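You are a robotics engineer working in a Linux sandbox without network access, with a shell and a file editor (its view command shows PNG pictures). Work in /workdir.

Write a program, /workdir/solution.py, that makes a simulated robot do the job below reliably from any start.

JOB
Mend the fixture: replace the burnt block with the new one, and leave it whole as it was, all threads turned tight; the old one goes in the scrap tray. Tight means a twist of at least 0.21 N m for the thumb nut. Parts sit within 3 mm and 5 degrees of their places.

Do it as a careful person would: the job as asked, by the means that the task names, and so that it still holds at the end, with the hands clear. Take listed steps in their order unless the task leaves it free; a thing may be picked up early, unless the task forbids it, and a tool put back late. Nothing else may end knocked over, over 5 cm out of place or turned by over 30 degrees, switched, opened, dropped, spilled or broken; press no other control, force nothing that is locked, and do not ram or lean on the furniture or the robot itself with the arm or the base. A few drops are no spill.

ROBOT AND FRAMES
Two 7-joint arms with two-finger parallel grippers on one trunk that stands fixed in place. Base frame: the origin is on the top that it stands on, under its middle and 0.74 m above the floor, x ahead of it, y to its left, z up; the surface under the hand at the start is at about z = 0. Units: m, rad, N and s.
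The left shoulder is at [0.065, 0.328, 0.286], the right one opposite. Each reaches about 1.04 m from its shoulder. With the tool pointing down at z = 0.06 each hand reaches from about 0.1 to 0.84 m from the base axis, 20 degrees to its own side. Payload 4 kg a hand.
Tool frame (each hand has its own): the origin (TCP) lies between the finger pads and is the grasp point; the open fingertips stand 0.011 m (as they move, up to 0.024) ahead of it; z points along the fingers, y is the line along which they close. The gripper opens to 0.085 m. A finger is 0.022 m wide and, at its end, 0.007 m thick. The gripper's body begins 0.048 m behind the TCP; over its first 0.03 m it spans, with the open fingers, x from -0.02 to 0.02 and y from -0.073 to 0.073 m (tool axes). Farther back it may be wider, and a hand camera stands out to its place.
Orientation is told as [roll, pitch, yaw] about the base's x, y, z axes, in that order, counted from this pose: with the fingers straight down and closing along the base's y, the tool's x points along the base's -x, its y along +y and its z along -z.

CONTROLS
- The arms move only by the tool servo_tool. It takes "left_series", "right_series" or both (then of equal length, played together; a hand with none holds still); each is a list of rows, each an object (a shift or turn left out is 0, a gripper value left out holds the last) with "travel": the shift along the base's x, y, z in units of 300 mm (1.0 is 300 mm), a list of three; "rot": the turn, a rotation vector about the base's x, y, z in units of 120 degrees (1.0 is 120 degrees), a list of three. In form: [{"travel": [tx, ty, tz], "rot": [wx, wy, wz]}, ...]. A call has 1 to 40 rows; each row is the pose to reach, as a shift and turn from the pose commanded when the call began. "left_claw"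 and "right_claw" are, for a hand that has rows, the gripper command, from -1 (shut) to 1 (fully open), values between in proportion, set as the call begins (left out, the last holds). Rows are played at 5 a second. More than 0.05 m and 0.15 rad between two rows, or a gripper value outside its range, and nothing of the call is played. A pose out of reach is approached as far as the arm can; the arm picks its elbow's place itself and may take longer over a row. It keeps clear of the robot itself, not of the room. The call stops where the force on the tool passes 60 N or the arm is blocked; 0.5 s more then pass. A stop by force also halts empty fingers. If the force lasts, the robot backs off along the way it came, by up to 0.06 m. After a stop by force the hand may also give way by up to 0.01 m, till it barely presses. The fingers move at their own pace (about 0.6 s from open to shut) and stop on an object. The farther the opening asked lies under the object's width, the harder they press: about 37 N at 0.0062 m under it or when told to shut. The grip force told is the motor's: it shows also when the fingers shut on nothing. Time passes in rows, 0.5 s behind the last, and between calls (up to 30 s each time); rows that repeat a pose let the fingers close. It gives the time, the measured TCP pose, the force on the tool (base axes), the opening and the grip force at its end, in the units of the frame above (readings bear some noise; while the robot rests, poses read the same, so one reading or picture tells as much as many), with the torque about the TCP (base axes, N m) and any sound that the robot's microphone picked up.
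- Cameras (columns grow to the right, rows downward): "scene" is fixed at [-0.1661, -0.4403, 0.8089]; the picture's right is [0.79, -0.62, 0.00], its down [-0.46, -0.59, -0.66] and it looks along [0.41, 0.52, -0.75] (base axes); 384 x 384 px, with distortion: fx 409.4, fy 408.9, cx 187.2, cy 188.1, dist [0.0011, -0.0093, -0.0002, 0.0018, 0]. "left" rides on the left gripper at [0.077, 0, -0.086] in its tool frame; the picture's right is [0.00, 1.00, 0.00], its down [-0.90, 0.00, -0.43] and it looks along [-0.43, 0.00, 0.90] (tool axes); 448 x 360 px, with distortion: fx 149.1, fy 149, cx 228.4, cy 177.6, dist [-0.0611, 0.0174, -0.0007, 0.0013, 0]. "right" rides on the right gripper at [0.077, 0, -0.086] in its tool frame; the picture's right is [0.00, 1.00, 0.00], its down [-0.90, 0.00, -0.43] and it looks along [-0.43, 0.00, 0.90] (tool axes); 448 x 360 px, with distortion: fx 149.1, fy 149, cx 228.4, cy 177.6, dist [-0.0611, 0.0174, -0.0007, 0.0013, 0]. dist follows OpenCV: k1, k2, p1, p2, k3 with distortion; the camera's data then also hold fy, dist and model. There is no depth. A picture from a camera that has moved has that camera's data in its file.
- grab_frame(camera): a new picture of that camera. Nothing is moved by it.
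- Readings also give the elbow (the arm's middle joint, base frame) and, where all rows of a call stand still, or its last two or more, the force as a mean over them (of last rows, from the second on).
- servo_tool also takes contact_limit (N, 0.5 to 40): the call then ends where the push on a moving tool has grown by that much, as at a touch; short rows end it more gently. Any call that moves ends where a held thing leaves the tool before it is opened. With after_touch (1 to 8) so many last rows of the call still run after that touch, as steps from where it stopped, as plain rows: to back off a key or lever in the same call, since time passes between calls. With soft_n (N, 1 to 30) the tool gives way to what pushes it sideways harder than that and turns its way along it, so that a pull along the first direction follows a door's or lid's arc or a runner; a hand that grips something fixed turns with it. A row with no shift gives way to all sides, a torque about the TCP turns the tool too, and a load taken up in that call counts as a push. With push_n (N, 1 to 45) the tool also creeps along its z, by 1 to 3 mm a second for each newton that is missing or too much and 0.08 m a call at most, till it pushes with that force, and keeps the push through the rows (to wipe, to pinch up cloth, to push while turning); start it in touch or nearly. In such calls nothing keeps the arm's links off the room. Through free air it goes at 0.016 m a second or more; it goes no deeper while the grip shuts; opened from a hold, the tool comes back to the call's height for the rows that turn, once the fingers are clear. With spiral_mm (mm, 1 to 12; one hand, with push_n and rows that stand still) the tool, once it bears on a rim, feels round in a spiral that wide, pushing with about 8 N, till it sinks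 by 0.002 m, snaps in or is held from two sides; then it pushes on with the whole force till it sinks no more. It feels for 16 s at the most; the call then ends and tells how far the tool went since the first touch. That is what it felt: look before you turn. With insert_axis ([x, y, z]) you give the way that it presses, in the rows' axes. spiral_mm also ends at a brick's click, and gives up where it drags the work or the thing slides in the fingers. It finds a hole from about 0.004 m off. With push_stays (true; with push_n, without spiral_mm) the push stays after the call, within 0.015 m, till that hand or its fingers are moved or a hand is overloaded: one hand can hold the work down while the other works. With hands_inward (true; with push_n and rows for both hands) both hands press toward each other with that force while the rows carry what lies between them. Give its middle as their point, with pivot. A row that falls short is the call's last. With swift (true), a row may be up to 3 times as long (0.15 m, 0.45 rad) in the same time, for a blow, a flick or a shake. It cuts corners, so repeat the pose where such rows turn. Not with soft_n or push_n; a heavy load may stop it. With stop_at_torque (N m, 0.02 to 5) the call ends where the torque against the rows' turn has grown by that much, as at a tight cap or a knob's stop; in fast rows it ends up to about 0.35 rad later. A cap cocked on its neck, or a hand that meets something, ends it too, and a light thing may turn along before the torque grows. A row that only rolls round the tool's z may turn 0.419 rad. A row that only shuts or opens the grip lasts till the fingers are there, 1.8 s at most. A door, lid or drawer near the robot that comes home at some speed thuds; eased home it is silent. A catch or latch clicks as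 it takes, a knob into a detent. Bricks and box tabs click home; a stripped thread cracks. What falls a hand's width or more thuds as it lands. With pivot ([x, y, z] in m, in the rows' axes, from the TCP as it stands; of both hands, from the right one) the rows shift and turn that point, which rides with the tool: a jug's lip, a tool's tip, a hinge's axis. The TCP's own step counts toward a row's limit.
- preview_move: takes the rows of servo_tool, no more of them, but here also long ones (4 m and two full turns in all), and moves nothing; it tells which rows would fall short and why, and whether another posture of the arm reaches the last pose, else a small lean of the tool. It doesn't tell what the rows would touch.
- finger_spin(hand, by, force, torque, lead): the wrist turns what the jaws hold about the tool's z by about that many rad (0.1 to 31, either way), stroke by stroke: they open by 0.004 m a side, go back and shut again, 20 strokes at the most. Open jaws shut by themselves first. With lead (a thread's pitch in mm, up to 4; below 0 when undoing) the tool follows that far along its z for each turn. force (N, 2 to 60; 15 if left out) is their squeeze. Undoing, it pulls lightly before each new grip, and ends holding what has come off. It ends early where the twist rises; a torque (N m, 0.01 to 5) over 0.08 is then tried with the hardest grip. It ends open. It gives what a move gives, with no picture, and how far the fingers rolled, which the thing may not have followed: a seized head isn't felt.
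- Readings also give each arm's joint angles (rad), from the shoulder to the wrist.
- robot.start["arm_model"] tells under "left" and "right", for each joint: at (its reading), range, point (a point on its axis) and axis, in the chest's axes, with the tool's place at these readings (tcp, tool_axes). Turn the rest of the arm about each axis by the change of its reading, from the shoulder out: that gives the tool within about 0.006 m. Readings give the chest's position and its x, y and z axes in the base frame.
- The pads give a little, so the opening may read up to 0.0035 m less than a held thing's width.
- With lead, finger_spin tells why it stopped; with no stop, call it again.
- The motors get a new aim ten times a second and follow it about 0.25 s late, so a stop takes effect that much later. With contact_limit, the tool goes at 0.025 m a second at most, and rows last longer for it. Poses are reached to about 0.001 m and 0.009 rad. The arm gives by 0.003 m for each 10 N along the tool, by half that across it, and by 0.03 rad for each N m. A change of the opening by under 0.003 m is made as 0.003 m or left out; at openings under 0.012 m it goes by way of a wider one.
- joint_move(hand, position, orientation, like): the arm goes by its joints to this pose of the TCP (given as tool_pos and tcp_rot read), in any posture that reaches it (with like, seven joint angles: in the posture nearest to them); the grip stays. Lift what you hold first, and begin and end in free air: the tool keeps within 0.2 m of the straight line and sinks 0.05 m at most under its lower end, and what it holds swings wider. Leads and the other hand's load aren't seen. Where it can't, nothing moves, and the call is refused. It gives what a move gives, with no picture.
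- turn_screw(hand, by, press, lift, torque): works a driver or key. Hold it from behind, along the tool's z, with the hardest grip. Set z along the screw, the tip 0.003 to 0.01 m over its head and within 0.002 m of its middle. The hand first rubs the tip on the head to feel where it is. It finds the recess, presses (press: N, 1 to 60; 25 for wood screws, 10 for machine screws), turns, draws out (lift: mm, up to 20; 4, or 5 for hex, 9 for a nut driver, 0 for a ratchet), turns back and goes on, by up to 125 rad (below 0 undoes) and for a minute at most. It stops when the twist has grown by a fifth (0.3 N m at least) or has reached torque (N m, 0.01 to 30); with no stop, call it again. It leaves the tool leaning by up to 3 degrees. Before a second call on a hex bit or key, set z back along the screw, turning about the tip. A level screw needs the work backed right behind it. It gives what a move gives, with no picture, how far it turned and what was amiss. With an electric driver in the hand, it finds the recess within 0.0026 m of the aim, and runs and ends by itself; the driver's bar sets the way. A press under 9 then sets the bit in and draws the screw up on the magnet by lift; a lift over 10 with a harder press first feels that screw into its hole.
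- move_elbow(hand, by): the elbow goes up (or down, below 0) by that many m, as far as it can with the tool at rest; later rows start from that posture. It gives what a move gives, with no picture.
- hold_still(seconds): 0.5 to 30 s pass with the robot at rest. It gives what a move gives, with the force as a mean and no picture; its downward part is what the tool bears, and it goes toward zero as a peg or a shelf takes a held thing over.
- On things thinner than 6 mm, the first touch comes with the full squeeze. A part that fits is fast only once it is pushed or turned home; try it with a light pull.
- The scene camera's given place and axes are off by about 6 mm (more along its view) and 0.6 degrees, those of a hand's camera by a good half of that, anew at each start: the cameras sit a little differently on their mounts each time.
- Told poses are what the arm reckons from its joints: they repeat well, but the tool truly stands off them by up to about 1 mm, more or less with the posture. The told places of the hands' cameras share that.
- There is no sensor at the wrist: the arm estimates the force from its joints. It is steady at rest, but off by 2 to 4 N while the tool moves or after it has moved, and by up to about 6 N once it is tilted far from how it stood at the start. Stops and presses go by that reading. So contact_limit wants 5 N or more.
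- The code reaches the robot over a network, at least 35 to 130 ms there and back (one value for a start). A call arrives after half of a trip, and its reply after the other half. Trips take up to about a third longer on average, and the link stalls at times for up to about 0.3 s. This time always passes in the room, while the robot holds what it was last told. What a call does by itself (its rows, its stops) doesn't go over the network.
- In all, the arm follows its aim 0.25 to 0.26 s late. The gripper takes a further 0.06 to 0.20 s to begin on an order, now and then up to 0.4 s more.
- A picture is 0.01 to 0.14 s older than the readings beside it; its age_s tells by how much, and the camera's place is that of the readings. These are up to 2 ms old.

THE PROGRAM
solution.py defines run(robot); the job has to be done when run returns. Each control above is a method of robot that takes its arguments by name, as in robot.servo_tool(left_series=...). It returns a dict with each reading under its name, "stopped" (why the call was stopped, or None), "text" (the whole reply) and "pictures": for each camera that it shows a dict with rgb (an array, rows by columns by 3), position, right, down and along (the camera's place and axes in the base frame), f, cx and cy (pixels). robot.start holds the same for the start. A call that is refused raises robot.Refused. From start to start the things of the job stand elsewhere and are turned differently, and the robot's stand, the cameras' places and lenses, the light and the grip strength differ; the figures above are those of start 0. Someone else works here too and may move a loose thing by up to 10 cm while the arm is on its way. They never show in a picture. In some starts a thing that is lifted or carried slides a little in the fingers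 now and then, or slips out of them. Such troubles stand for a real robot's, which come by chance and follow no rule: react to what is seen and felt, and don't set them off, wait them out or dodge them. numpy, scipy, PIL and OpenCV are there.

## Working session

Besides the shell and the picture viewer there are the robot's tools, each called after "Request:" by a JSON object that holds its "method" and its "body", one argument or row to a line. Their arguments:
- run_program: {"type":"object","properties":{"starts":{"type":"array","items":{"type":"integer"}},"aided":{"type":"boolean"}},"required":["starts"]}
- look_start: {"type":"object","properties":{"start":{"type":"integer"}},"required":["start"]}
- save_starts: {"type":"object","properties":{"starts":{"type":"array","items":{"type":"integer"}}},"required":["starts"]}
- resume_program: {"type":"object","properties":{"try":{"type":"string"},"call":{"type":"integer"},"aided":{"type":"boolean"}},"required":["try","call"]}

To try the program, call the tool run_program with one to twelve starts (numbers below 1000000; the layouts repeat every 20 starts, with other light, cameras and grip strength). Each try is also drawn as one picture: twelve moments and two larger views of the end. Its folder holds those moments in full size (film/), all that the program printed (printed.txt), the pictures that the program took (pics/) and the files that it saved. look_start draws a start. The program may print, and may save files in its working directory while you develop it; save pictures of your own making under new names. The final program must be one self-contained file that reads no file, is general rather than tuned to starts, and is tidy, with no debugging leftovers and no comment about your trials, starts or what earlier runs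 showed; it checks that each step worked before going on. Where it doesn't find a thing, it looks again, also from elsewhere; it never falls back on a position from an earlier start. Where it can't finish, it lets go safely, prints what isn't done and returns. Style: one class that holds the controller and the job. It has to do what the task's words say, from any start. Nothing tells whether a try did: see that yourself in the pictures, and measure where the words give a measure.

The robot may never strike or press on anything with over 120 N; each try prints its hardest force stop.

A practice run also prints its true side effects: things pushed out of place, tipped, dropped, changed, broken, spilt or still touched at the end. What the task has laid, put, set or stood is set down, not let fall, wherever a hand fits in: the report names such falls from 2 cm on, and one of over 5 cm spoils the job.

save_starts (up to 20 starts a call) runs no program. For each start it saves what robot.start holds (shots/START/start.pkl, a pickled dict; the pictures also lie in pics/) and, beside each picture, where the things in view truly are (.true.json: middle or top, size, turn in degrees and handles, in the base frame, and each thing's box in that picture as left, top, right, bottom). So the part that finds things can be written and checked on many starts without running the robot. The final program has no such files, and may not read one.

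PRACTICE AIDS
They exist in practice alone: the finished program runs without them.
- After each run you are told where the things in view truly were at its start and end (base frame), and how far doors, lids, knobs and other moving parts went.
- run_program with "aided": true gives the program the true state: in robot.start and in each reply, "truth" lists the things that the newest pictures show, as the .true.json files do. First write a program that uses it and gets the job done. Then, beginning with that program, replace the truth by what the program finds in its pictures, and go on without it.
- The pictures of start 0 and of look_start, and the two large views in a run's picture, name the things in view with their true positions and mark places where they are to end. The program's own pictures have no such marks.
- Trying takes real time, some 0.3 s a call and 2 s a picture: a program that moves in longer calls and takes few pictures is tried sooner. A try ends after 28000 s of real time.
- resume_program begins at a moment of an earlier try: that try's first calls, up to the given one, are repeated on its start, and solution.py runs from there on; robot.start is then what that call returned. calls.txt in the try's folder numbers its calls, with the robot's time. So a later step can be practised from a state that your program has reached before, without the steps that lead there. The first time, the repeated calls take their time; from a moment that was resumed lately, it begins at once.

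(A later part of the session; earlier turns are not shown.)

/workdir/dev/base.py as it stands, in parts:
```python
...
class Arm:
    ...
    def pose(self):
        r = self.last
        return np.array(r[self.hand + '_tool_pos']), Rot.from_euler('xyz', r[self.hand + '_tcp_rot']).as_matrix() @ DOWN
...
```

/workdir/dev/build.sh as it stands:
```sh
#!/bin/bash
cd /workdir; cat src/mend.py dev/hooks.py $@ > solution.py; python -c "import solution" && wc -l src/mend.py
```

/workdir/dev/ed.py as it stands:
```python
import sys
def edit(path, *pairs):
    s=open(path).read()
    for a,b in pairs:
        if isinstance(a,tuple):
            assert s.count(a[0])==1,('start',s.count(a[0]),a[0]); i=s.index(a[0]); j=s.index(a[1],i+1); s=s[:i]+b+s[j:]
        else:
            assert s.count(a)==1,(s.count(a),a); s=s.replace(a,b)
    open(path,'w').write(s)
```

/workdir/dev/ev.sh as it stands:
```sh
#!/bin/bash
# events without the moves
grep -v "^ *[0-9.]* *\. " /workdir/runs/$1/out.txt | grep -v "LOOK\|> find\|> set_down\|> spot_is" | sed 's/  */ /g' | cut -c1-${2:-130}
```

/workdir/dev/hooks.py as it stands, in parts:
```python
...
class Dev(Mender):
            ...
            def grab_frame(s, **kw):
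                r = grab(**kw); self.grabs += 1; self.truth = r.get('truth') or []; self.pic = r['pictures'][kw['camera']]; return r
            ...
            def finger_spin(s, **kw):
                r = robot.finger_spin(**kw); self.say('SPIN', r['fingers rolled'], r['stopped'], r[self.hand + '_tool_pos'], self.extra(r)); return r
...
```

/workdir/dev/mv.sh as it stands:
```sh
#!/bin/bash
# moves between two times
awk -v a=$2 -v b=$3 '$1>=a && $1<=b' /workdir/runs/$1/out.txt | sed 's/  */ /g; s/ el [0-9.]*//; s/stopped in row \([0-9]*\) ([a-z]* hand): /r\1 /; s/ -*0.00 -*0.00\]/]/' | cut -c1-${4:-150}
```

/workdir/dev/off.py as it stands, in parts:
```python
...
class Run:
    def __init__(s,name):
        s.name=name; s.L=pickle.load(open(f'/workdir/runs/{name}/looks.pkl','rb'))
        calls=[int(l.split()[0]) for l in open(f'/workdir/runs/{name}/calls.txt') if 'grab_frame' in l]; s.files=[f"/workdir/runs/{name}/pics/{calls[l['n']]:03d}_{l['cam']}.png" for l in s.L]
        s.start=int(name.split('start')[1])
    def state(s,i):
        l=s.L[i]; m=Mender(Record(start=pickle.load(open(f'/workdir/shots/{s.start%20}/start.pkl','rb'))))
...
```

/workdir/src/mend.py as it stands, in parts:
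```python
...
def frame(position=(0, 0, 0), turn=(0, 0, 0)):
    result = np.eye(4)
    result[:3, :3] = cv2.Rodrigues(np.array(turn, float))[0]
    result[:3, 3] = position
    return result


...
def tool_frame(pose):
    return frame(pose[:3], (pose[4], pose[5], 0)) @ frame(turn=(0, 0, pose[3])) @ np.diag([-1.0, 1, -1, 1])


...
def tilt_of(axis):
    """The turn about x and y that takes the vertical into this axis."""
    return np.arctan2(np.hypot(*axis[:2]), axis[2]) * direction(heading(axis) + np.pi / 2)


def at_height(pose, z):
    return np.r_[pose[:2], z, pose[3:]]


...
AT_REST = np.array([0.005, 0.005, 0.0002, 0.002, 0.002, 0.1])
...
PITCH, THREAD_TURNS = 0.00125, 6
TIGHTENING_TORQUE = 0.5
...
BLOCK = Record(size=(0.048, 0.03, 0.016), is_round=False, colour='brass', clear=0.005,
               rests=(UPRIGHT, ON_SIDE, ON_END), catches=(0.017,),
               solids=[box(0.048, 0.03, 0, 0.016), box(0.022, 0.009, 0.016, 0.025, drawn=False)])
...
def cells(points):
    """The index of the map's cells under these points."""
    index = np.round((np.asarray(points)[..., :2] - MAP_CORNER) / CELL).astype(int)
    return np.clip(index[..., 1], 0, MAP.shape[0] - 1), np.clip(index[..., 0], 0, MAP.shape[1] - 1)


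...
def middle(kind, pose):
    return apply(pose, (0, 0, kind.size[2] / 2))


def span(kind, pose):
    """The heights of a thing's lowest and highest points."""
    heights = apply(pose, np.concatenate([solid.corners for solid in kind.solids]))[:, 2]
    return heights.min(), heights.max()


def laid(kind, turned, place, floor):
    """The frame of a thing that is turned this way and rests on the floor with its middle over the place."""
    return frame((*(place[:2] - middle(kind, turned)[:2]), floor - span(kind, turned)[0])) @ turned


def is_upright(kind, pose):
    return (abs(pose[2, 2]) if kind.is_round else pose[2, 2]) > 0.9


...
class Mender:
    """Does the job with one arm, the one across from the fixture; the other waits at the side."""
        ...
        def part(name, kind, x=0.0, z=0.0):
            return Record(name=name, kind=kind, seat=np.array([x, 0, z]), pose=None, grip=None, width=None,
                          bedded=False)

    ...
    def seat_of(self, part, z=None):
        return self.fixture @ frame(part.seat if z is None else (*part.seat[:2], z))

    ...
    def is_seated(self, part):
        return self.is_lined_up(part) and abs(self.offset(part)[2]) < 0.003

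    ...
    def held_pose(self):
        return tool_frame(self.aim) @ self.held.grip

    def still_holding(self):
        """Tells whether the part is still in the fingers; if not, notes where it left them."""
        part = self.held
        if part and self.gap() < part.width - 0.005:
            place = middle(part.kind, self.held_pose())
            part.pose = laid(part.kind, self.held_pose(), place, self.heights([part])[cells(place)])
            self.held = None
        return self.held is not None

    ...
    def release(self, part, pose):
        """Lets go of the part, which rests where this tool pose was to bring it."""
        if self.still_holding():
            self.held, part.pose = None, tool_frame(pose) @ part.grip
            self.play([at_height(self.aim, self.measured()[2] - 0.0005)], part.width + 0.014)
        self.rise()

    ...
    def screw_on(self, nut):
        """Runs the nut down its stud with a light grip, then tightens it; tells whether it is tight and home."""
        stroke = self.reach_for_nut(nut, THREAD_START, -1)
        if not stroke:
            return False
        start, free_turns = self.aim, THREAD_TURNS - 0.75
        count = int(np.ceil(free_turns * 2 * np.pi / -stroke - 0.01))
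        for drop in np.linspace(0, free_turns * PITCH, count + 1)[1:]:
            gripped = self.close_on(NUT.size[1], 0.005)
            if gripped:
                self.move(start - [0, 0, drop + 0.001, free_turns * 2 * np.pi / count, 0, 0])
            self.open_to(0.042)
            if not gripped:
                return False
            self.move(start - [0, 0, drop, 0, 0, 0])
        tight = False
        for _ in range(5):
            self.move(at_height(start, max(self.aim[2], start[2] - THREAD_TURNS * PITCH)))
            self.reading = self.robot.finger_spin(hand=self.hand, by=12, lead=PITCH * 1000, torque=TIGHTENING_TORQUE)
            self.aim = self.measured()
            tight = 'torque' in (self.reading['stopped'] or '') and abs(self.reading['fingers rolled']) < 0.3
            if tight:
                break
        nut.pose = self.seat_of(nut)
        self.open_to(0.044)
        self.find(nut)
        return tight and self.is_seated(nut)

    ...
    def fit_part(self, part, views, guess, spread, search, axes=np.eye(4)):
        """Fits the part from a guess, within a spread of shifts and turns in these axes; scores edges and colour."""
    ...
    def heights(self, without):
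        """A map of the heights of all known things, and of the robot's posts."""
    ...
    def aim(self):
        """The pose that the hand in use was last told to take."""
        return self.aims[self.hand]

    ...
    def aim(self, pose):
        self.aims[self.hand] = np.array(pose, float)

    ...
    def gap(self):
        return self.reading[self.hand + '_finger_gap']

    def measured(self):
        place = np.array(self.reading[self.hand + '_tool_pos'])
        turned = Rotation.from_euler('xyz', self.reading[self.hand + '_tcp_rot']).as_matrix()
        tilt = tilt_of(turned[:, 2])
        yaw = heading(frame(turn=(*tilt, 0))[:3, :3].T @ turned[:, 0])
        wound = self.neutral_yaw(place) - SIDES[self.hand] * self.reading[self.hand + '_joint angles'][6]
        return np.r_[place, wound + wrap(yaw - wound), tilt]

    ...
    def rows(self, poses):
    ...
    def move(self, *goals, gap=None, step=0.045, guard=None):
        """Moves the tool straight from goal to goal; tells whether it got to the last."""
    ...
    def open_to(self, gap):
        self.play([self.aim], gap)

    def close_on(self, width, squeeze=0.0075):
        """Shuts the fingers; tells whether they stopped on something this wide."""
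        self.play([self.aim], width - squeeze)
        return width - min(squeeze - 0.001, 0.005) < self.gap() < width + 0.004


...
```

```bash
cd /workdir && grep -n -B1 -m1 finger_spin runs/021_start13/calls.txt; cat > dev/x_tight.py <<'E'


def run(robot):
    d = Dev(robot) if 'right' in robot.start.get('pictures', {}) and 'left' in robot.start['pictures'] else None
    if d is None:
        d = Mender.__new__(Mender); d.robot, d.reading, d.aims, d.held = robot, robot.start, {}, None
    d.hand = 'right'; d.aim = d.measured(); start = d.aim.copy(); start[:2] = (0.1552, 0.1201); start[4:] = 0
    def show(tag):
        r = d.reading; t = robot.grab_frame(camera='right').get('truth') or []
        n = [x for x in t if x['name'] == 'thumb nut' and x['centre'][2] > 0.05]
        print(f"{tag:8s} t={r['time']:.0f} yaw={np.degrees(d.measured()[3]):.1f} aim={np.degrees(d.aim[3]):.1f} Tz={r['right_ft_torque'][2]} F={r['right_contact_force']} gap={d.gap()} nut={[(x['yaw'], x['centre'][2]) for x in n]} {(r['stopped'] or '')[:50]}")
    def stroke(by, per, torque):
        path = np.linspace(d.aim, d.aim + [0, 0, by / 2 / np.pi * PITCH, by, 0, 0], int(abs(by) / per) + 1)[1:]
        d.reading = robot.servo_tool(**d.rows([*path, path[-1], path[-1]]), stop_at_torque=torque)
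        d.aim = d.measured() if d.reading['stopped'] else path[-1]
        return d.reading['stopped']
    d.move(start); show('start')
    for k in range(3):
        d.close_on(0.03); show('grip')
        s = stroke(-3.0, 0.1, 0.4); show('stroke')
        if s: break
        d.open_to(0.042); d.move(at_height(start, d.aim[2]))
    for k in range(8):
        d.move(d.aim - [0, 0, 0, 0.03, 0, 0]); show('step')
    d.open_to(0.042); show('open')
    for force in (15, 40, 40):
        d.move(at_height(start, 0.1012))
        d.reading = robot.finger_spin(hand='right', by=3, lead=1.25, torque=0.5, force=force); d.aim = d.measured()
        show(f"spin{force} {d.reading['fingers rolled']}")
E
dev/build.sh dev/x_tight.py
```

```text
444-444 786.4 s servo_tool
445:445 806.6 s finger_spin
1206 src/mend.py
```

Request:
{"method": "resume_program", "body": {
  "try": "021_start13",
  "call": 444,
  "aided": true
}}

```text
start 13: the program ran to its end; ended at 868 s after 39 calls; force stops 0; side effects: none; picture: runs/022_start13/film.png
truly, at the start (base frame, m): new block middle [0.201, 0.025, 0.013], turned 158.0 degrees; nest plate middle [0.155, 0.18, 0.033], turned -90.0 degrees; bridge bar middle [0.155, 0.18, 0.065], turned -90.0 degrees; white sleeve middle [0.155, 0.24, 0.051], turned -90.0 degrees; white sleeve middle [0.155, 0.12, 0.051], turned -90.0 degrees; thumb nut middle [0.155, 0.24, 0.083], turned -90.0 degrees; thumb nut middle [0.155, 0.12, 0.083], turned -90.0 degrees; scrap tray top [0.095, -0.15, 0.004], turned -93.0 degrees; fixture leaflet middle [0.438, 0.185, 0.133], turned -86.0 degrees
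truly, at the end (base frame, m): new block middle [0.155, 0.18, 0.025], turned -90.0 degrees; nest plate middle [0.155, 0.181, 0.033], turned -90.0 degrees; bridge bar middle [0.155, 0.181, 0.065], turned -90.0 degrees; white sleeve middle [0.155, 0.24, 0.051], turned -112.0 degrees; white sleeve middle [0.154, 0.12, 0.051], turned -76.0 degrees; thumb nut middle [0.05, 0.14, 0.008], turned 169.0 degrees; thumb nut middle [0.155, 0.12, 0.083], turned 116.0 degrees; burnt block middle [0.094, -0.147, 0.017], turned -70.0 degrees; scrap tray top [0.095, -0.15, 0.004], turned -93.0 degrees; fixture leaflet middle [0.438, 0.185, 0.133], turned -86.0 degrees; scrap tray middle [0.095, -0.15, 0.014], turned -93.0 degrees
start    t=788 yaw=33.6 aim=33.7 Tz=0.17 F=[0.1, -1.7, -0.8] gap=0.0421 nut=[(56.0, 0.084)] 
grip     t=789 yaw=33.6 aim=33.7 Tz=0.17 F=[2.3, -3.1, 0.2] gap=0.0276 nut=[(56.0, 0.084)] 
stroke   t=796 yaw=-138.6 aim=-138.2 Tz=0.18 F=[6.3, 0.7, -0.4] gap=0.0276 nut=[(-116.0, 0.084)] 
grip     t=803 yaw=33.8 aim=33.7 Tz=0.04 F=[-0.7, -4.4, -0.3] gap=0.0289 nut=[(-117.0, 0.084)] 
stroke   t=808 yaw=-76.7 aim=-76.7 Tz=0.15 F=[1.8, -1.7, 0.9] gap=0.0289 nut=[(132.0, 0.083)] stopped in row 20 (right hand): the torque grew by
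step     t=810 yaw=-77.4 aim=-78.4 Tz=0.49 F=[2.1, -1.8, 1.4] gap=0.0289 nut=[(131.0, 0.083)] 
step     t=811 yaw=-79.2 aim=-80.2 Tz=0.45 F=[1.9, -1.9, 1.5] gap=0.0289 nut=[(131.0, 0.083)] 
step     t=812 yaw=-81.1 aim=-81.9 Tz=0.56 F=[1.2, -2.8, 1.7] gap=0.0291 nut=[(131.0, 0.083)] 
step     t=813 yaw=-82.7 aim=-83.6 Tz=0.52 F=[1.1, -3.0, 1.6] gap=0.0291 nut=[(130.0, 0.083)] 
step     t=815 yaw=-84.4 aim=-85.3 Tz=0.46 F=[1.9, -3.1, 2.2] gap=0.0291 nut=[(130.0, 0.083)] 
step     t=816 yaw=-86.3 aim=-87.0 Tz=0.44 F=[0.9, -3.0, 2.2] gap=0.0296 nut=[(130.0, 0.083)] 
step     t=817 yaw=-88.0 aim=-88.8 Tz=0.5 F=[1.2, -2.8, 1.6] gap=0.0296 nut=[(129.0, 0.083)] 
step     t=818 yaw=-89.7 aim=-90.5 Tz=0.32 F=[1.5, -4.0, 1.3] gap=0.0296 nut=[(129.0, 0.083)] 
open     t=820 yaw=-90.3 aim=-90.5 Tz=0.11 F=[1.5, -4.8, 1.3] gap=0.0416 nut=[(129.0, 0.083)] 
spin15 0.297 t=837 yaw=12.6 aim=12.6 Tz=0.11 F=[3.5, -0.8, -2.4] gap=0.0447 nut=[(124.0, 0.083)] the twist at the wrist rose to the torque asked fo
spin40 0.367 t=852 yaw=7.6 aim=7.6 Tz=0.15 F=[-0.4, -0.5, -0.1] gap=0.0447 nut=[(120.0, 0.083)] the twist at the wrist rose to the torque asked fo
spin40 0.384 t=868 yaw=3.8 aim=3.8 Tz=0.1 F=[1.3, -2.1, 0.7] gap=0.0447 nut=[(116.0, 0.083)] the twist at the wrist rose to the torque asked fo
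```

```bash
cd /workdir && cat > /tmp/e.py <<'E'
import sys; sys.path.insert(0,'/workdir/dev')
from ed import edit
edit('/workdir/src/mend.py',
(("        tight = False\n", "        nut.pose = self.seat_of(nut)\n        self.open_to(0.044)"), '''        proofs = 0
        for _ in range(5):
            self.move(at_height(start, max(self.aim[2], start[2] - THREAD_TURNS * PITCH)))
            self.reading = self.robot.finger_spin(hand=self.hand, by=12, lead=PITCH * 1000, force=40 if proofs else 15,
                                                  torque=TIGHTENING_TORQUE)
            self.aim = self.measured()
            proofs = proofs + 1 if 'torque' in (self.reading['stopped'] or '') else 0
            if proofs == 2:
                break
'''),
("        return tight and self.is_seated(nut)", "        return proofs == 2 and self.is_seated(nut)"),
('''def is_upright(kind, pose):''', '''def settled(kind, pose, floor):
    """The frame of a thing that has come to rest from this one, on the side that was lowest."""
    up = max((sign * pose[:3, axis] for axis, sign in product(range(3), (1, -1))), key=lambda axis: axis[2])
    return laid(kind, frame(turn=(*-tilt_of(up), 0)) @ pose, middle(kind, pose), floor)


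def is_upright(kind, pose):'''),
("""            place = middle(part.kind, self.held_pose())
            part.pose = laid(part.kind, self.held_pose(), place, self.heights([part])[cells(place)])
""", """            floor = self.heights([part])[cells(middle(part.kind, self.held_pose()))]
            part.pose = settled(part.kind, self.held_pose(), floor)
"""),
("""            self.held, part.pose = None, tool_frame(pose) @ part.grip
""", """            planned = tool_frame(pose) @ part.grip
            self.held, part.pose = None, settled(part.kind, planned, span(part.kind, planned)[0])
"""),
)
E
python /tmp/e.py && dev/build.sh && cat > /tmp/a.py <<'E'
import sys; sys.path.insert(0,'/workdir/dev')
from off import *
print(settled(BLOCK, frame((0.1,0.2,0.05),(0.3,0.1,1.0)),0.004))
R=Run('021_start13'); m,v,l=R.state(35); print(l['time'],l['doing']); m.burnt.pose=settled(BLOCK,m.burnt.pose,0.004); print(m.fit_part(m.burnt,[v],m.burnt.pose,AT_REST,4))
E
python /tmp/a.py
```

```text
1214 src/mend.py
[[ 0.53 -0.85  0.    0.1 ]
 [ 0.85  0.53  0.    0.2 ]
 [-0.   -0.    1.    0.  ]
 [ 0.    0.    0.    1.  ]]
[ WARN:0@0.254] global loadsave.cpp:275 findDecoder imread_('/workdir/runs/021_start13/pics/265_right.png'): can't open/read file: check file path/integrity
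Traceback (most recent call last):
  File "/tmp/a.py", line 4, in <module>
    R=Run('021_start13'); m,v,l=R.state(35); print(l['time'],l['doing']); m.burnt.pose=settled(BLOCK,m.burnt.pose,0.004); print(m.fit_part(m.burnt,[v],m.burnt.pose,AT_REST,4))
                                ~~~~~~~^^^^
  File "/workdir/dev/off.py", line 12, in state
    pic=dict(l['pic'],rgb=cv2.imread(s.files[i])[...,::-1].copy())
                          ~~~~~~~~~~~~~~~~~~~~~~^^^^^^^^^^
TypeError: 'NoneType' object is not subscriptable
```

Request:
{"method": "run_program", "body": {
  "starts": [0,1,2,3,5,7,9,11,12,15,16,19],
  "aided": true
}}

```text
start 0: the program ran to its end; ended at 945 s after 481 calls; force stops 0; side effects: none; picture: runs/023_start0/film.png
truly, at the start (base frame, m): new block middle [0.192, -0.017, 0.013], turned 38.0 degrees; nest plate middle [0.205, 0.13, 0.033], turned -90.0 degrees; bridge bar middle [0.205, 0.13, 0.065], turned -90.0 degrees; white sleeve middle [0.205, 0.19, 0.051], turned -90.0 degrees; white sleeve middle [0.205, 0.07, 0.051], turned -90.0 degrees; thumb nut middle [0.205, 0.19, 0.083], turned -90.0 degrees; thumb nut middle [0.205, 0.07, 0.083], turned -90.0 degrees; burnt block middle [0.205, 0.13, 0.025], turned -90.0 degrees; scrap tray top [0.145, -0.2, 0.004], turned -93.0 degrees; fixture leaflet middle [0.5, 0.174, 0.133], turned -84.0 degrees; scrap tray middle [0.145, -0.2, 0.014], turned -93.0 degrees
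truly, at the end (base frame, m): new block middle [0.205, 0.13, 0.025], turned 90.0 degrees; nest plate middle [0.204, 0.13, 0.033], turned -90.0 degrees; bridge bar middle [0.205, 0.13, 0.065], turned -90.0 degrees; white sleeve middle [0.205, 0.07, 0.051], turned -53.0 degrees; thumb nut middle [0.205, 0.19, 0.083], turned 23.0 degrees; thumb nut middle [0.205, 0.07, 0.083], turned -3.0 degrees; burnt block middle [0.15, -0.194, 0.017], turned -122.0 degrees; scrap tray top [0.145, -0.2, 0.004], turned -93.0 degrees; scrap tray middle [0.145, -0.2, 0.014], turned -93.0 degrees

start 1: the program ran to its end; ended at 975 s after 514 calls; force stops 0; side effects: none; picture: runs/023_start1/film.png
truly, at the start (base frame, m): new block middle [0.068, 0.102, 0.013], turned 130.0 degrees; nest plate middle [0.205, 0.23, 0.033], turned -90.0 degrees; bridge bar middle [0.205, 0.23, 0.065], turned -90.0 degrees; white sleeve middle [0.205, 0.29, 0.051], turned -90.0 degrees; thumb nut middle [0.205, 0.29, 0.083], turned -90.0 degrees; thumb nut middle [0.205, 0.17, 0.083], turned -90.0 degrees; scrap tray top [0.145, -0.1, 0.004], turned -93.0 degrees; fixture leaflet middle [0.442, 0.327, 0.133], turned -79.0 degrees; scrap tray middle [0.145, -0.1, 0.014], turned -93.0 degrees
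truly, at the end (base frame, m): new block middle [0.205, 0.23, 0.025], turned 90.0 degrees; nest plate middle [0.206, 0.23, 0.033], turned -90.0 degrees; bridge bar middle [0.205, 0.229, 0.065], turned -90.0 degrees; white sleeve middle [0.205, 0.171, 0.051], turned -90.0 degrees; thumb nut middle [0.205, 0.29, 0.083], turned 75.0 degrees; thumb nut middle [0.205, 0.17, 0.083], turned 119.0 degrees; burnt block middle [0.146, -0.083, 0.017], turned -108.0 degrees; scrap tray top [0.145, -0.1, 0.004], turned -93.0 degrees; scrap tray middle [0.145, -0.1, 0.014], turned -93.0 degrees

start 2: the program ran to its end; ended at 908 s after 478 calls; force stops 0; side effects: none; picture: runs/023_start2/film.png
truly, at the start (base frame, m): new block middle [0.071, 0.093, 0.013], turned 64.0 degrees; nest plate middle [0.205, 0.13, 0.033], turned -90.0 degrees; bridge bar middle [0.205, 0.13, 0.065], turned -90.0 degrees; white sleeve middle [0.205, 0.19, 0.051], turned -90.0 degrees; white sleeve middle [0.205, 0.07, 0.051], turned -90.0 degrees; thumb nut middle [0.205, 0.19, 0.083], turned -90.0 degrees; thumb nut middle [0.205, 0.07, 0.083], turned -90.0 degrees; scrap tray top [0.137, -0.08, 0.004], turned -98.0 degrees; fixture leaflet middle [0.471, 0.171, 0.133], turned -78.0 degrees; scrap tray middle [0.137, -0.08, 0.014], turned -98.0 degrees
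truly, at the end (base frame, m): new block middle [0.205, 0.13, 0.025], turned 90.0 degrees; nest plate middle [0.205, 0.13, 0.033], turned -90.0 degrees; bridge bar middle [0.205, 0.13, 0.065], turned 90.0 degrees; white sleeve middle [0.205, 0.07, 0.051], turned -81.0 degrees; thumb nut middle [0.205, 0.19, 0.083], turned 9.0 degrees; thumb nut middle [0.205, 0.07, 0.083], turned 117.0 degrees; burnt block middle [0.137, -0.079, 0.017], turned -106.0 degrees; scrap tray top [0.137, -0.08, 0.004], turned -98.0 degrees; scrap tray middle [0.137, -0.08, 0.014], turned -98.0 degrees

start 3: the program ran to its end; ended at 770 s after 418 calls; force stops 0; side effects: none; picture: runs/023_start3/film.png
truly, at the start (base frame, m): new block middle [0.056, 0.165, 0.013], turned 140.0 degrees; nest plate middle [0.205, 0.13, 0.033], turned -90.0 degrees; bridge bar middle [0.205, 0.13, 0.065], turned -90.0 degrees; white sleeve middle [0.205, 0.19, 0.051], turned -90.0 degrees; white sleeve middle [0.205, 0.07, 0.051], turned -90.0 degrees; thumb nut middle [0.205, 0.19, 0.083], turned -90.0 degrees; thumb nut middle [0.205, 0.07, 0.083], turned -90.0 degrees; scrap tray top [0.154, -0.057, 0.004], turned -25.0 degrees; fixture leaflet middle [0.473, 0.202, 0.133], turned -75.0 degrees; scrap tray middle [0.154, -0.057, 0.014], turned -25.0 degrees
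truly, at the end (base frame, m): new block middle [0.205, 0.13, 0.025], turned 90.0 degrees; nest plate middle [0.205, 0.13, 0.033], turned -89.0 degrees; bridge bar middle [0.205, 0.131, 0.065], turned -90.0 degrees; white sleeve middle [0.205, 0.19, 0.051], turned -96.0 degrees; thumb nut middle [0.058, 0.044, 0.008], turned 72.0 degrees; thumb nut middle [0.205, 0.07, 0.083], turned -6.0 degrees; burnt block middle [0.155, -0.056, 0.017], turned -108.0 degrees; scrap tray top [0.154, -0.057, 0.004], turned -25.0 degrees; scrap tray middle [0.154, -0.057, 0.014], turned -25.0 degrees; fixture leaflet middle [0.473, 0.202, 0.133], turned -75.0 degrees
Stopped: there is no room to grip the thumb nut. Not done: fit a thumb nut; check the finished job

start 5: the program ran to its end; ended at 978 s after 557 calls; force stops 0; side effects: none; picture: runs/023_start5/film.png
truly, at the start (base frame, m): new block middle [0.236, 0.169, 0.013], turned 52.0 degrees; nest plate middle [0.155, 0.13, 0.033], turned -90.0 degrees; bridge bar middle [0.155, 0.13, 0.065], turned -90.0 degrees; white sleeve middle [0.155, 0.19, 0.051], turned -90.0 degrees; white sleeve middle [0.155, 0.07, 0.051], turned -90.0 degrees; thumb nut middle [0.155, 0.19, 0.083], turned -90.0 degrees; thumb nut middle [0.155, 0.07, 0.083], turned -90.0 degrees; scrap tray top [0.189, -0.132, 0.004], turned -176.0 degrees; fixture leaflet middle [0.423, 0.082, 0.133], turned -81.0 degrees; scrap tray middle [0.189, -0.132, 0.014], turned -176.0 degrees
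truly, at the end (base frame, m): new block middle [0.155, 0.13, 0.025], turned -90.0 degrees; nest plate middle [0.155, 0.13, 0.033], turned -90.0 degrees; bridge bar middle [0.156, 0.13, 0.065], turned -90.0 degrees; white sleeve middle [0.156, 0.19, 0.051], turned -113.0 degrees; white sleeve middle [0.155, 0.07, 0.051], turned -95.0 degrees; thumb nut middle [0.155, 0.19, 0.083], turned 110.0 degrees; thumb nut middle [0.155, 0.07, 0.083], turned 29.0 degrees; burnt block middle [0.208, -0.128, 0.017], turned -126.0 degrees; scrap tray top [0.189, -0.132, 0.004], turned -176.0 degrees; scrap tray middle [0.189, -0.132, 0.014], turned -176.0 degrees; fixture leaflet middle [0.423, 0.082, 0.133], turned -81.0 degrees

start 7: the program ran to its end; ended at 928 s after 492 calls; force stops 0; side effects: none; picture: runs/023_start7/film.png
truly, at the start (base frame, m): new block middle [0.111, 0.202, 0.013], turned -62.0 degrees; nest plate middle [0.205, 0.13, 0.033], turned -90.0 degrees; bridge bar middle [0.205, 0.13, 0.065], turned -90.0 degrees; white sleeve middle [0.205, 0.19, 0.051], turned -90.0 degrees; white sleeve middle [0.205, 0.07, 0.051], turned -90.0 degrees; thumb nut middle [0.205, 0.19, 0.083], turned -90.0 degrees; thumb nut middle [0.205, 0.07, 0.083], turned -90.0 degrees; scrap tray top [0.145, -0.2, 0.004], turned -93.0 degrees; fixture leaflet middle [0.439, 0.176, 0.133], turned -82.0 degrees
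truly, at the end (base frame, m): new block middle [0.205, 0.13, 0.025], turned 90.0 degrees; nest plate middle [0.205, 0.13, 0.033], turned -90.0 degrees; bridge bar middle [0.205, 0.13, 0.065], turned -90.0 degrees; white sleeve middle [0.206, 0.19, 0.051], turned -79.0 degrees; white sleeve middle [0.205, 0.07, 0.051], turned -110.0 degrees; thumb nut middle [0.205, 0.19, 0.083], turned 95.0 degrees; thumb nut middle [0.205, 0.07, 0.083], turned 54.0 degrees; burnt block middle [0.147, -0.194, 0.017], turned -121.0 degrees; scrap tray top [0.145, -0.2, 0.004], turned -93.0 degrees; scrap tray middle [0.145, -0.2, 0.014], turned -93.0 degrees

start 9: the program ran to its end; ended at 996 s after 516 calls; force stops 0; side effects: none; picture: runs/023_start9/film.png
truly, at the start (base frame, m): new block middle [0.073, 0.101, 0.013], turned -60.0 degrees; nest plate middle [0.205, 0.13, 0.033], turned -90.0 degrees; bridge bar middle [0.205, 0.13, 0.065], turned -90.0 degrees; white sleeve middle [0.205, 0.19, 0.051], turned -90.0 degrees; white sleeve middle [0.205, 0.07, 0.051], turned -90.0 degrees; thumb nut middle [0.205, 0.19, 0.083], turned -90.0 degrees; thumb nut middle [0.205, 0.07, 0.083], turned -90.0 degrees; scrap tray top [0.26, -0.077, 0.004], turned 121.0 degrees; fixture leaflet middle [0.477, 0.247, 0.133], turned -77.0 degrees; scrap tray middle [0.26, -0.077, 0.014], turned 121.0 degrees
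truly, at the end (base frame, m): new block middle [0.205, 0.13, 0.025], turned 90.0 degrees; nest plate middle [0.205, 0.13, 0.033], turned -90.0 degrees; bridge bar middle [0.205, 0.131, 0.065], turned -90.0 degrees; thumb nut middle [0.205, 0.19, 0.083], turned 134.0 degrees; thumb nut middle [0.205, 0.07, 0.083], turned 65.0 degrees; burnt block middle [0.26, -0.076, 0.017], turned -128.0 degrees; scrap tray top [0.26, -0.077, 0.004], turned 121.0 degrees; scrap tray middle [0.26, -0.077, 0.014], turned 121.0 degrees

start 11: the program ran to its end; ended at 489 s after 283 calls; force stops 0; side effects: none; picture: runs/023_start11/film.png
truly, at the start (base frame, m): new block middle [0.057, 0.074, 0.013], turned -171.0 degrees; nest plate middle [0.155, 0.13, 0.033], turned -90.0 degrees; bridge bar middle [0.155, 0.13, 0.065], turned -90.0 degrees; white sleeve middle [0.155, 0.19, 0.051], turned -90.0 degrees; white sleeve middle [0.155, 0.07, 0.051], turned -90.0 degrees; thumb nut middle [0.155, 0.19, 0.083], turned -90.0 degrees; thumb nut middle [0.155, 0.07, 0.083], turned -90.0 degrees; burnt block middle [0.155, 0.13, 0.025], turned -90.0 degrees; scrap tray top [0.217, -0.137, 0.004], turned 117.0 degrees; fixture leaflet middle [0.455, 0.124, 0.133], turned -93.0 degrees; scrap tray middle [0.217, -0.137, 0.014], turned 117.0 degrees
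truly, at the end (base frame, m): new block middle [0.057, 0.074, 0.013], turned -171.0 degrees; nest plate middle [0.194, 0.027, 0.025], turned -92.0 degrees; bridge bar middle [0.17, -0.01, 0.011], turned -180.0 degrees; white sleeve middle [0.25, 0.24, 0.015], turned -89.0 degrees; white sleeve middle [0.24, 0.03, 0.015], turned -91.0 degrees; thumb nut middle [0.04, 0.14, 0.008], turned -167.0 degrees; thumb nut middle [0.26, 0.18, 0.008], turned 55.0 degrees; burnt block middle [0.155, 0.13, 0.025], turned -90.0 degrees; scrap tray top [0.217, -0.137, 0.004], turned 117.0 degrees; scrap tray middle [0.217, -0.137, 0.014], turned 117.0 degrees; fixture leaflet middle [0.455, 0.124, 0.133], turned -93.0 degrees
Stopped: there is no room to grip the nest plate. Not done: take off a nest plate; put the burnt block in the tray; fit a new block; fit a nest plate; fit a sleeve; fit a sleeve; fit a bridge bar; fit a thumb nut; fit a thumb nut; check the finished job

start 12: the program ran to its end; ended at 496 s after 290 calls; force stops 0; side effects: none; picture: runs/023_start12/film.png
truly, at the start (base frame, m): new block middle [0.141, -0.022, 0.013], turned -131.0 degrees; nest plate middle [0.105, 0.13, 0.033], turned -90.0 degrees; bridge bar middle [0.105, 0.13, 0.065], turned -90.0 degrees; white sleeve middle [0.105, 0.19, 0.051], turned -90.0 degrees; white sleeve middle [0.105, 0.07, 0.051], turned -90.0 degrees; thumb nut middle [0.105, 0.19, 0.083], turned -90.0 degrees; thumb nut middle [0.105, 0.07, 0.083], turned -90.0 degrees; burnt block middle [0.105, 0.13, 0.025], turned -90.0 degrees; scrap tray top [0.045, -0.2, 0.004], turned -93.0 degrees; fixture leaflet middle [0.338, 0.143, 0.133], turned -86.0 degrees
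truly, at the end (base frame, m): new block middle [0.141, -0.022, 0.013], turned -131.0 degrees; nest plate middle [0.31, -0.47, 0.005], turned 180.0 degrees; bridge bar middle [0.34, -0.39, 0.011], turned 180.0 degrees; white sleeve middle [0.01, 0.2, 0.015], turned 0.0 degrees; thumb nut middle [0.01, 0.15, 0.008], turned -62.0 degrees; thumb nut middle [0.18, -0.071, 0.008], turned 154.0 degrees; burnt block middle [0.19, 0.018, 0.013], turned -90.0 degrees; scrap tray top [0.045, -0.2, 0.004], turned -93.0 degrees; fixture leaflet middle [0.338, 0.143, 0.133], turned -86.0 degrees; scrap tray middle [0.045, -0.2, 0.014], turned -93.0 degrees
Stopped: there is no room to reach into the tray. Not done: put the burnt block in the tray; fit a new block; fit a nest plate; fit a sleeve; fit a sleeve; fit a bridge bar; fit a thumb nut; fit a thumb nut; check the finished job

start 15: the program ran to its end; ended at 890 s after 482 calls; force stops 0; side effects: none; picture: runs/023_start15/film.png
truly, at the start (base frame, m): new block middle [0.305, 0.113, 0.013], turned 67.0 degrees; nest plate middle [0.205, 0.08, 0.033], turned -90.0 degrees; bridge bar middle [0.205, 0.08, 0.065], turned -90.0 degrees; white sleeve middle [0.205, 0.14, 0.051], turned -90.0 degrees; white sleeve middle [0.205, 0.02, 0.051], turned -90.0 degrees; thumb nut middle [0.205, 0.14, 0.083], turned -90.0 degrees; thumb nut middle [0.205, 0.02, 0.083], turned -90.0 degrees; burnt block middle [0.205, 0.08, 0.025], turned -90.0 degrees; scrap tray top [0.243, -0.159, 0.004], turned -26.0 degrees; fixture leaflet middle [0.474, 0.168, 0.133], turned -82.0 degrees; scrap tray middle [0.243, -0.159, 0.014], turned -26.0 degrees
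truly, at the end (base frame, m): new block middle [0.205, 0.08, 0.025], turned 90.0 degrees; nest plate middle [0.205, 0.079, 0.033], turned -90.0 degrees; bridge bar middle [0.205, 0.08, 0.065], turned -90.0 degrees; thumb nut middle [0.205, 0.14, 0.083], turned 79.0 degrees; thumb nut middle [0.205, 0.02, 0.083], turned 49.0 degrees; burnt block middle [0.244, -0.157, 0.017], turned -136.0 degrees; scrap tray top [0.243, -0.159, 0.004], turned -26.0 degrees; scrap tray middle [0.243, -0.159, 0.014], turned -26.0 degrees

start 16: the program ran to its end; ended at 964 s after 472 calls; force stops 0; side effects: none; picture: runs/023_start16/film.png
truly, at the start (base frame, m): new block middle [0.268, -0.123, 0.013], turned -134.0 degrees; nest plate middle [0.205, 0.13, 0.033], turned -90.0 degrees; bridge bar middle [0.205, 0.13, 0.065], turned -90.0 degrees; white sleeve middle [0.205, 0.19, 0.051], turned -90.0 degrees; white sleeve middle [0.205, 0.07, 0.051], turned -90.0 degrees; thumb nut middle [0.205, 0.19, 0.083], turned -90.0 degrees; thumb nut middle [0.205, 0.07, 0.083], turned -90.0 degrees; burnt block middle [0.205, 0.13, 0.025], turned -90.0 degrees; scrap tray top [0.145, -0.2, 0.004], turned -93.0 degrees; fixture leaflet middle [0.47, 0.225, 0.133], turned -78.0 degrees; scrap tray middle [0.145, -0.2, 0.014], turned -93.0 degrees
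truly, at the end (base frame, m): new block middle [0.205, 0.13, 0.025], turned -90.0 degrees; nest plate middle [0.205, 0.13, 0.033], turned -90.0 degrees; bridge bar middle [0.205, 0.13, 0.065], turned -90.0 degrees; white sleeve middle [0.205, 0.07, 0.051], turned -83.0 degrees; thumb nut middle [0.205, 0.19, 0.083], turned 0.0 degrees; thumb nut middle [0.205, 0.07, 0.083], turned 55.0 degrees; burnt block middle [0.148, -0.199, 0.017], turned -122.0 degrees; scrap tray top [0.145, -0.2, 0.004], turned -93.0 degrees; scrap tray middle [0.145, -0.2, 0.014], turned -93.0 degrees

start 19: the program ran to its end; ended at 1146 s after 510 calls; force stops 0; side effects: none; picture: runs/023_start19/film.png
truly, at the start (base frame, m): new block middle [0.125, 0.227, 0.013], turned -84.0 degrees; nest plate middle [0.205, 0.13, 0.033], turned -90.0 degrees; bridge bar middle [0.205, 0.13, 0.065], turned -90.0 degrees; white sleeve middle [0.205, 0.19, 0.051], turned -90.0 degrees; white sleeve middle [0.205, 0.07, 0.051], turned -90.0 degrees; thumb nut middle [0.205, 0.19, 0.083], turned -90.0 degrees; thumb nut middle [0.205, 0.07, 0.083], turned -90.0 degrees; scrap tray top [0.207, -0.156, 0.004], turned 125.0 degrees; fixture leaflet middle [0.461, 0.255, 0.133], turned -77.0 degrees; scrap tray middle [0.207, -0.156, 0.014], turned 125.0 degrees
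truly, at the end (base frame, m): new block middle [0.205, 0.13, 0.025], turned -90.0 degrees; nest plate middle [0.205, 0.129, 0.033], turned -90.0 degrees; bridge bar middle [0.205, 0.13, 0.065], turned -91.0 degrees; white sleeve middle [0.205, 0.07, 0.051], turned -81.0 degrees; thumb nut middle [0.205, 0.19, 0.083], turned 49.0 degrees; thumb nut middle [0.205, 0.07, 0.083], turned -30.0 degrees; burnt block middle [0.209, -0.154, 0.017], turned -130.0 degrees; scrap tray top [0.207, -0.156, 0.004], turned 125.0 degrees; scrap tray middle [0.207, -0.156, 0.014], turned 125.0 degrees
```

```bash
cd /workdir; dev/sum.py 023 | grep -v FIXTURE | cut -c1-260; grep -h FIXTURE runs/023_*/out.txt | sed 's/.* E /E /' | tr '\n' ';'; ls runs/023_start11/pics/*.png | wc -l; grep -c grab_frame runs/023_start11/calls.txt; ls runs/023_start11/pics/*.png | sed 's/.*\///' | sed -n '4,8p;$p' | tr '\n' ' '; grep grab_frame runs/023_start11/calls.txt | sed -n '1,5p;$p' | tr '\n' ' '
```

```text
== 023_start0  | 945.0  END real 1469
   mounts block:0 plate:1 sleeve:1 sleeve:1 bar:0 nut:0 nut:0 | spins 5.253T 0.035T 4.992T 0.541T | picks 14 overviews 3
== 023_start1  | 974.5  END real 1454
   mounts block:0 plate:0 sleeve:0 sleeve:1 bar:1 nut:0 nut:0 | spins 4.992T 0.192T 5.463T 0.192T | picks 14 overviews 3
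== 023_start11 Stopped: there is no room to grip the nest plate. Not done: take off a nest plate; put the burnt block in the  | 488.5  END real 703
   mounts  | spins  | picks 7 overviews 7
   odd: 411.9 heard: thud']; 478.3 REACH
== 023_start12 Stopped: there is no room to reach into the tray. Not done: put the burnt block in the tray; fit a new block;  | 495.6  END real 744
   mounts  | spins  | picks 7 overviews 3
== 023_start15  | 889.5  END real 1357
   mounts block:0 plate:1 sleeve:0 sleeve:0 bar:0 nut:0 nut:0 | spins 4.992T 0.942T 5.62T 0.192T | picks 15 overviews 3
   odd: 719.9 pick
== 023_start16  | 963.8  END real 1548
   mounts block:0 plate:0 sleeve:0 sleeve:0 bar:0 nut:0 nut:0 | spins 4.992T 0.646T 4.992T 8.814T | picks 14 overviews 3
== 023_start19  | 1146.4  END real 1652
   mounts block:0 block:0 plate:0 sleeve:1 sleeve:1 bar:0 nut:0 nut:0 | spins 9.652? 11.345T 0.681T 12.008? 5.707T 0.017T | picks 16 overviews 3
   odd: 421.9 pick; 656.1 REACH; 665.0 REACH; 676.3 REACH; 688.0 REACH; 699.3 REACH; 710.8 REACH; 722.7 REACH; 929.2 REACH; 940.1 REACH; 951.0 REACH; 962.3 REACH; 971.6 REACH; 982.6 REACH; 994.1 REACH
== 023_start2  | 907.8  END real 1352
   mounts block:0 plate:0 sleeve:0 sleeve:0 bar:0 nut:0 nut:0 | spins 4.974T 0.192T 4.992T 0.96T | picks 15 overviews 3
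   odd: 483.4 pick
== 023_start3 Stopped: there is no room to grip the thumb nut. Not done: fit a thumb nut; check the finished job | 770.2  END real 1160
   mounts block:0 plate:1 sleeve:0 sleeve:2 bar:0 nut:0 | spins 5.62T 0.035T | picks 15 overviews 3
   odd: 766.8 pick
== 023_start5  | 978.1  END real 1513
   mounts block:0 block:0 plate:0 sleeve:0 sleeve:0 bar:0 nut:0 nut:0 | spins 4.992T 0.367T 5.393T 0.785T | picks 15 overviews 3
   odd: 464.8 spot_is_free; 464.8 spot_is_free; 464.8 spot_is_free; 464.8 spot_is_free
== 023_start7  | 928.0  END real 1391
   mounts block:0 block:0 plate:1 sleeve:0 sleeve:0 bar:0 nut:0 nut:0 | spins 4.992T 0.663T 4.992T 0.017T | picks 15 overviews 3
== 023_start9  | 996.0  END real 1503
   mounts block:0 block:0 plate:0 sleeve:2 sleeve:1 bar:0 nut:0 nut:0 | spins 4.992T 0.384T 4.992T 0.017T | picks 17 overviews 3
   odd: 657.0 pick; 667.5 pick
E [-0.3 -0.3 0.0] yaw 0.2 tilt 0/0;E [0.8 0.1 0.0] yaw -0.0 tilt 0/0;E [-0.2 0.3 0.0] yaw -0.0 tilt 0/0;E [0.3 0.0 0.0] yaw -0.2 tilt 0/0;E [-0.1 0.2 0.0] yaw 0.0 tilt 0/0;E [-0.4 0.3 0.0] yaw 0.1 tilt 0/0;E [0.5 0.3 0.0] yaw 0.1 tilt 0/0;E [0.3 -0.1 0.0] yaw 0.0 tilt 0/0;E [-0.1 -0.1 0.0] yaw 0.0 tilt 0/0;E [0.2 -0.2 0.0] yaw -0.1 tilt 0/0;E [-0.2 -0.4 -0.0] yaw -0.0 tilt 0/0;E [-1.0 0.7 0.0] yaw 0.2 tilt 0/0;53
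50
005_right.png 008_left.png 009_scene.png 013_right.png 015_right.png 324_right.png 4 7.8 s grab_frame 6 13.3 s grab_frame 7 13.4 s grab_frame 10 20.5 s grab_frame 12 22.5 s grab_frame 282 486.8 s grab_frame 
```

```bash
cd /workdir && cat > /tmp/e.py <<'E'
import sys; sys.path.insert(0,'/workdir/dev')
from ed import edit
edit('/workdir/dev/off.py',
(("calls=[int(l.split()[0])", "\n        s.start="), "fs=sorted(glob.glob(f'/workdir/runs/{name}/pics/*.png'))[3:]; s.files=[fs[l['n']] for l in s.L]"))
E
python /tmp/e.py; dev/mv.sh 023_start19 650 668 300; dev/mv.sh 023_start19 722 830 200 | grep -A1 SPIN; echo; dev/ev.sh 023_start11 | awk '$1>395' | head -60
```

```text
 651.2 . 7 to [205.6 70.3 109.0] [0.45] err [0.2 0.1 -0.0] [-1 0 0] F [0 -0 3] gap [44.0] q7 -0.468 
 652.5 . 1 to [205.6 70.3 109.0] [0.45] err [-0.1 0.5 0.2] [-2 3 -1] F [1 3 2] gap [28.0] q7 -0.468 
 656.1 . 13 to [205.6 70.3 107.1] [-4.27] err [0.4 0.3 1.4] [1622 0 0] F [0 -1 3] gap [27.6] q7 -3.068 STOP None ["right hand out of reach, approached as far as the arm can: row 8 (row 8: the arm would meet the robot's body; short by 0.0 m and 0.052 rad)"]
 657.1 . 1 to [206.0 70.6 108.5] [-2.64] err [-0.2 0.0 -0.4] [7 0 0] F [1 0 -1] gap [42.0] q7 -3.06 
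 660.4 . 9 to [205.6 70.3 108.1] [0.45] err [-0.7 -0.3 -0.9] [8 -0 -4] F [1 2 1] gap [42.0] q7 -0.553 
 661.6 . 1 to [205.6 70.3 108.1] [0.45] err [-0.9 0.3 -0.6] [9 1 -3] F [-1 2 1] gap [27.6] q7 -0.55 
 665.0 . 13 to [205.6 70.3 106.1] [-4.27] err [0.9 0.7 0.6] [1629 3 -2] F [2 2 1] gap [27.6] q7 -3.061 STOP None ["right hand out of reach, approached as far as the arm can: row 8 (row 8: the arm would meet the robot's body; short by 0.0 m and 0.052 rad)"]
 666.0 . 1 to [206.5 71.0 106.7] [-2.64] err [-1.2 -1.4 -0.6] [3 -3 2] F [0 1 1] gap [42.0] q7 -3.06 
 729.5 SPIN 9.652 None [0.2053, 0.0706, 0.0999] 
 790.2 . 3 to [205.6 70.3 101.5] [0.45] err [0.2 0.6 -0.9] [4 1 -3] F [1 0 -1] gap [44.4] q7 -0.379 
 790.2 SPIN 11.345 the twist at the wrist rose to the torque asked for [0.2056, 0.0709, 0.0991] 

 396.1 fit sleeve 0.95 at [240.2 30.1 0.0] moved [0.2 0.1 0.0] E [-0.8 0.1 0.0] yaw 0.0 tilt 0/0
 396.1 > take_off nest plate
 397.9 fit nest plate 0.78 at [154.6 129.6 27.9] moved [-0.2 -0.7 -0.1] E [-0.4 -0.4 -0.1] yaw 0.0 tilt 0/0
 397.9 > pick nest plate
 410.1 > lay_aside nest plate
 411.9 fit nest plate 0.23 at [219.7 -17.0 0.0] moved [-8.2 7.4 0.0] E [23.7 -42.0 -20.0] yaw 3.9 tilt 0/6
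 411.9 > detect nest plate
 411.9 2 fit nest plate 0.54 at [197.5 53.6 12.0] moved [-0.9 -4.0 0.0] E [1.5 28.6 -8.0] yaw -1.0 tilt 0/6
 411.9 2 fit nest plate 0.00 at [-21.4 -134.6 -0.0] moved [13.8 13.3 -0.0] E [-217.4 -159.6 -20.0] yaw 2.1 tilt 0/6
 411.9 < detect FALSE
 415.1 fit nest plate 0.25 at [218.1 -19.3 -0.0] moved [-9.8 5.2 -0.0] E [24.1 -46.3 -20.0] yaw 2.2 tilt 0/6
 415.1 > detect nest plate
 415.1 2 fit nest plate 0.39 at [60.8 -354.4 0.0] moved [3.7 -10.8 0.0] E [-133.2 -381.4 -20.0] yaw 18.1 tilt 0/6
 415.1 2 fit nest plate 0.32 at [646.0 -472.2 -0.0] moved [-3.3 -2.6 -0.0] E [452.0 -499.2 -20.0] yaw 62.9 tilt 0/6
 415.1 < detect FALSE
 418.4 fit nest plate 0.27 at [223.1 -20.2 -0.0] moved [-4.8 4.2 -0.0] E [29.1 -47.2 -20.0] yaw -0.8 tilt 0/6
 418.4 > detect nest plate
 418.4 2 fit nest plate 0.52 at [195.2 51.7 12.0] moved [10.3 -7.7 0.0] E [1.2 24.7 -8.0] yaw 0.2 tilt 0/6
 418.4 2 fit nest plate 0.25 at [-41.3 -98.2 -0.0] moved [-7.5 9.8 -0.0] E [-235.3 -125.2 -20.0] yaw 1.6 tilt 0/6
 418.4 < detect FALSE
 418.4 > overview 
 426.1 fit nest plate 0.14 at [224.0 -29.0 -0.0] moved [-3.9 -4.6 -0.0] E [30.0 -56.0 -20.0] yaw 1.1 tilt 0/6
 426.1 > detect nest plate
 426.1 2 fit nest plate 0.52 at [195.8 47.4 12.0] moved [7.9 -9.8 0.0] E [1.8 20.4 -8.0] yaw 0.6 tilt 0/6
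 426.1 2 fit nest plate 0.22 at [627.7 -540.6 -0.0] moved [-32.3 7.9 -0.0] E [433.7 -567.6 -20.0] yaw 4.4 tilt 0/6
 426.1 < detect FALSE
 433.7 fit nest plate 0.05 at [224.0 -31.0 -0.0] moved [-3.9 -6.5 -0.0] E [30.0 -58.0 -20.0] yaw 1.6 tilt 0/6
 433.7 > detect nest plate
 433.7 1 fit nest plate 0.51 at [194.3 54.2 12.0] moved [11.0 -4.0 0.0] E [0.3 27.2 -8.0] yaw -1.3 tilt 0/6
 433.7 < detect FALSE
 438.8 fit nest plate 0.28 at [220.4 -23.0 -0.0] moved [-7.5 1.5 -0.0] E [26.4 -50.0 -20.0] yaw 1.1 tilt 0/6
 438.8 > detect nest plate
 438.8 4 fit nest plate 0.43 at [200.5 46.5 12.0] moved [5.9 -10.4 -0.0] E [6.5 19.5 -8.0] yaw 7.4 tilt 0/6
 438.8 4 fit nest plate 0.37 at [216.3 39.6 0.0] moved [6.2 -7.5 0.0] E [22.3 12.6 -20.0] yaw 4.5 tilt 0/6
 438.8 < detect FALSE
 438.8 > overview 
 448.5 fit nest plate 0.09 at [216.5 -26.0 0.0] moved [-11.4 -1.6 0.0] E [22.5 -53.0 -20.0] yaw 1.1 tilt 0/6
 448.5 > detect nest plate
 448.5 4 fit nest plate 0.33 at [-119.4 -203.8 0.0] moved [-8.6 16.1 0.0] E [-313.4 -230.8 -20.0] yaw 2.7 tilt 0/6
 448.5 4 fit nest plate 0.29 at [169.3 45.1 12.0] moved [-5.3 9.2 0.0] E [-24.7 18.1 -8.0] yaw 61.1 tilt 0/6
 448.5 < detect FALSE
 456.2 fit nest plate 0.14 at [226.1 -32.6 -0.0] moved [-1.8 -8.1 -0.0] E [32.1 -59.6 -20.0] yaw -1.0 tilt 0/6
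 456.2 > detect nest plate
 456.2 2 fit nest plate 0.50 at [196.3 48.7 12.0] moved [7.4 -7.1 0.0] E [2.3 21.7 -8.0] yaw 1.3 tilt 0/6
 456.2 2 fit nest plate 0.38 at [383.7 178.5 -0.0] moved [-22.2 9.0 -0.0] E [189.7 151.5 -20.0] yaw -0.2 tilt 0/6
 456.2 < detect FALSE
 460.0 fit nest plate 0.26 at [218.2 -19.3 -0.0] moved [-9.7 5.2 -0.0] E [24.2 -46.3 -20.0] yaw 0.6 tilt 0/6
 460.0 > detect nest plate
 460.0 2 fit nest plate 0.26 at [646.8 -313.7 -0.0] moved [-5.8 -6.8 -0.0] E [452.8 -340.7 -20.0] yaw 74.3 tilt 0/6
 460.0 2 fit nest plate 0.10 at [70.5 -314.8 -0.0] moved [6.5 22.4 -0.0] E [-123.5 -341.8 -20.0] yaw -65.6 tilt 0/6
 460.0 < detect FALSE
 460.0 > overview 
 469.1 fit nest plate 0.11 at [219.1 -18.5 0.0] moved [-8.8 5.9 0.0] E [25.1 -45.5 -20.0] yaw 2.9 tilt 0/6
 469.1 > detect nest plate
 469.1 4 fit nest plate 0.42 at [-4.1 -476.2 0.0] moved [-10.2 1.6 0.0] E [-198.1 -503.2 -20.0] yaw -27.8 tilt 0/6
 469.1 4 fit nest plate 0.35 at [188.6 48.9 12.0] moved [6.2 -7.3 0.0] E [-5.4 21.9 -8.0] yaw 8.8 tilt 0/6
 469.1 < detect FALSE
 472.2 fit nest plate 0.01 at [224.7 -16.2 -0.0] moved [-3.2 8.3 -0.0] E [30.7 -43.2 -20.0] yaw 4.3 tilt 0/6
 472.2 > detect nest plate
 472.2 1 fit nest plate 0.09 at [110.3 -470.6 0.0] moved [-5.2 -13.2 0.0] E [-83.7 -497.6 -20.0] yaw 10.1 tilt 0/6
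```

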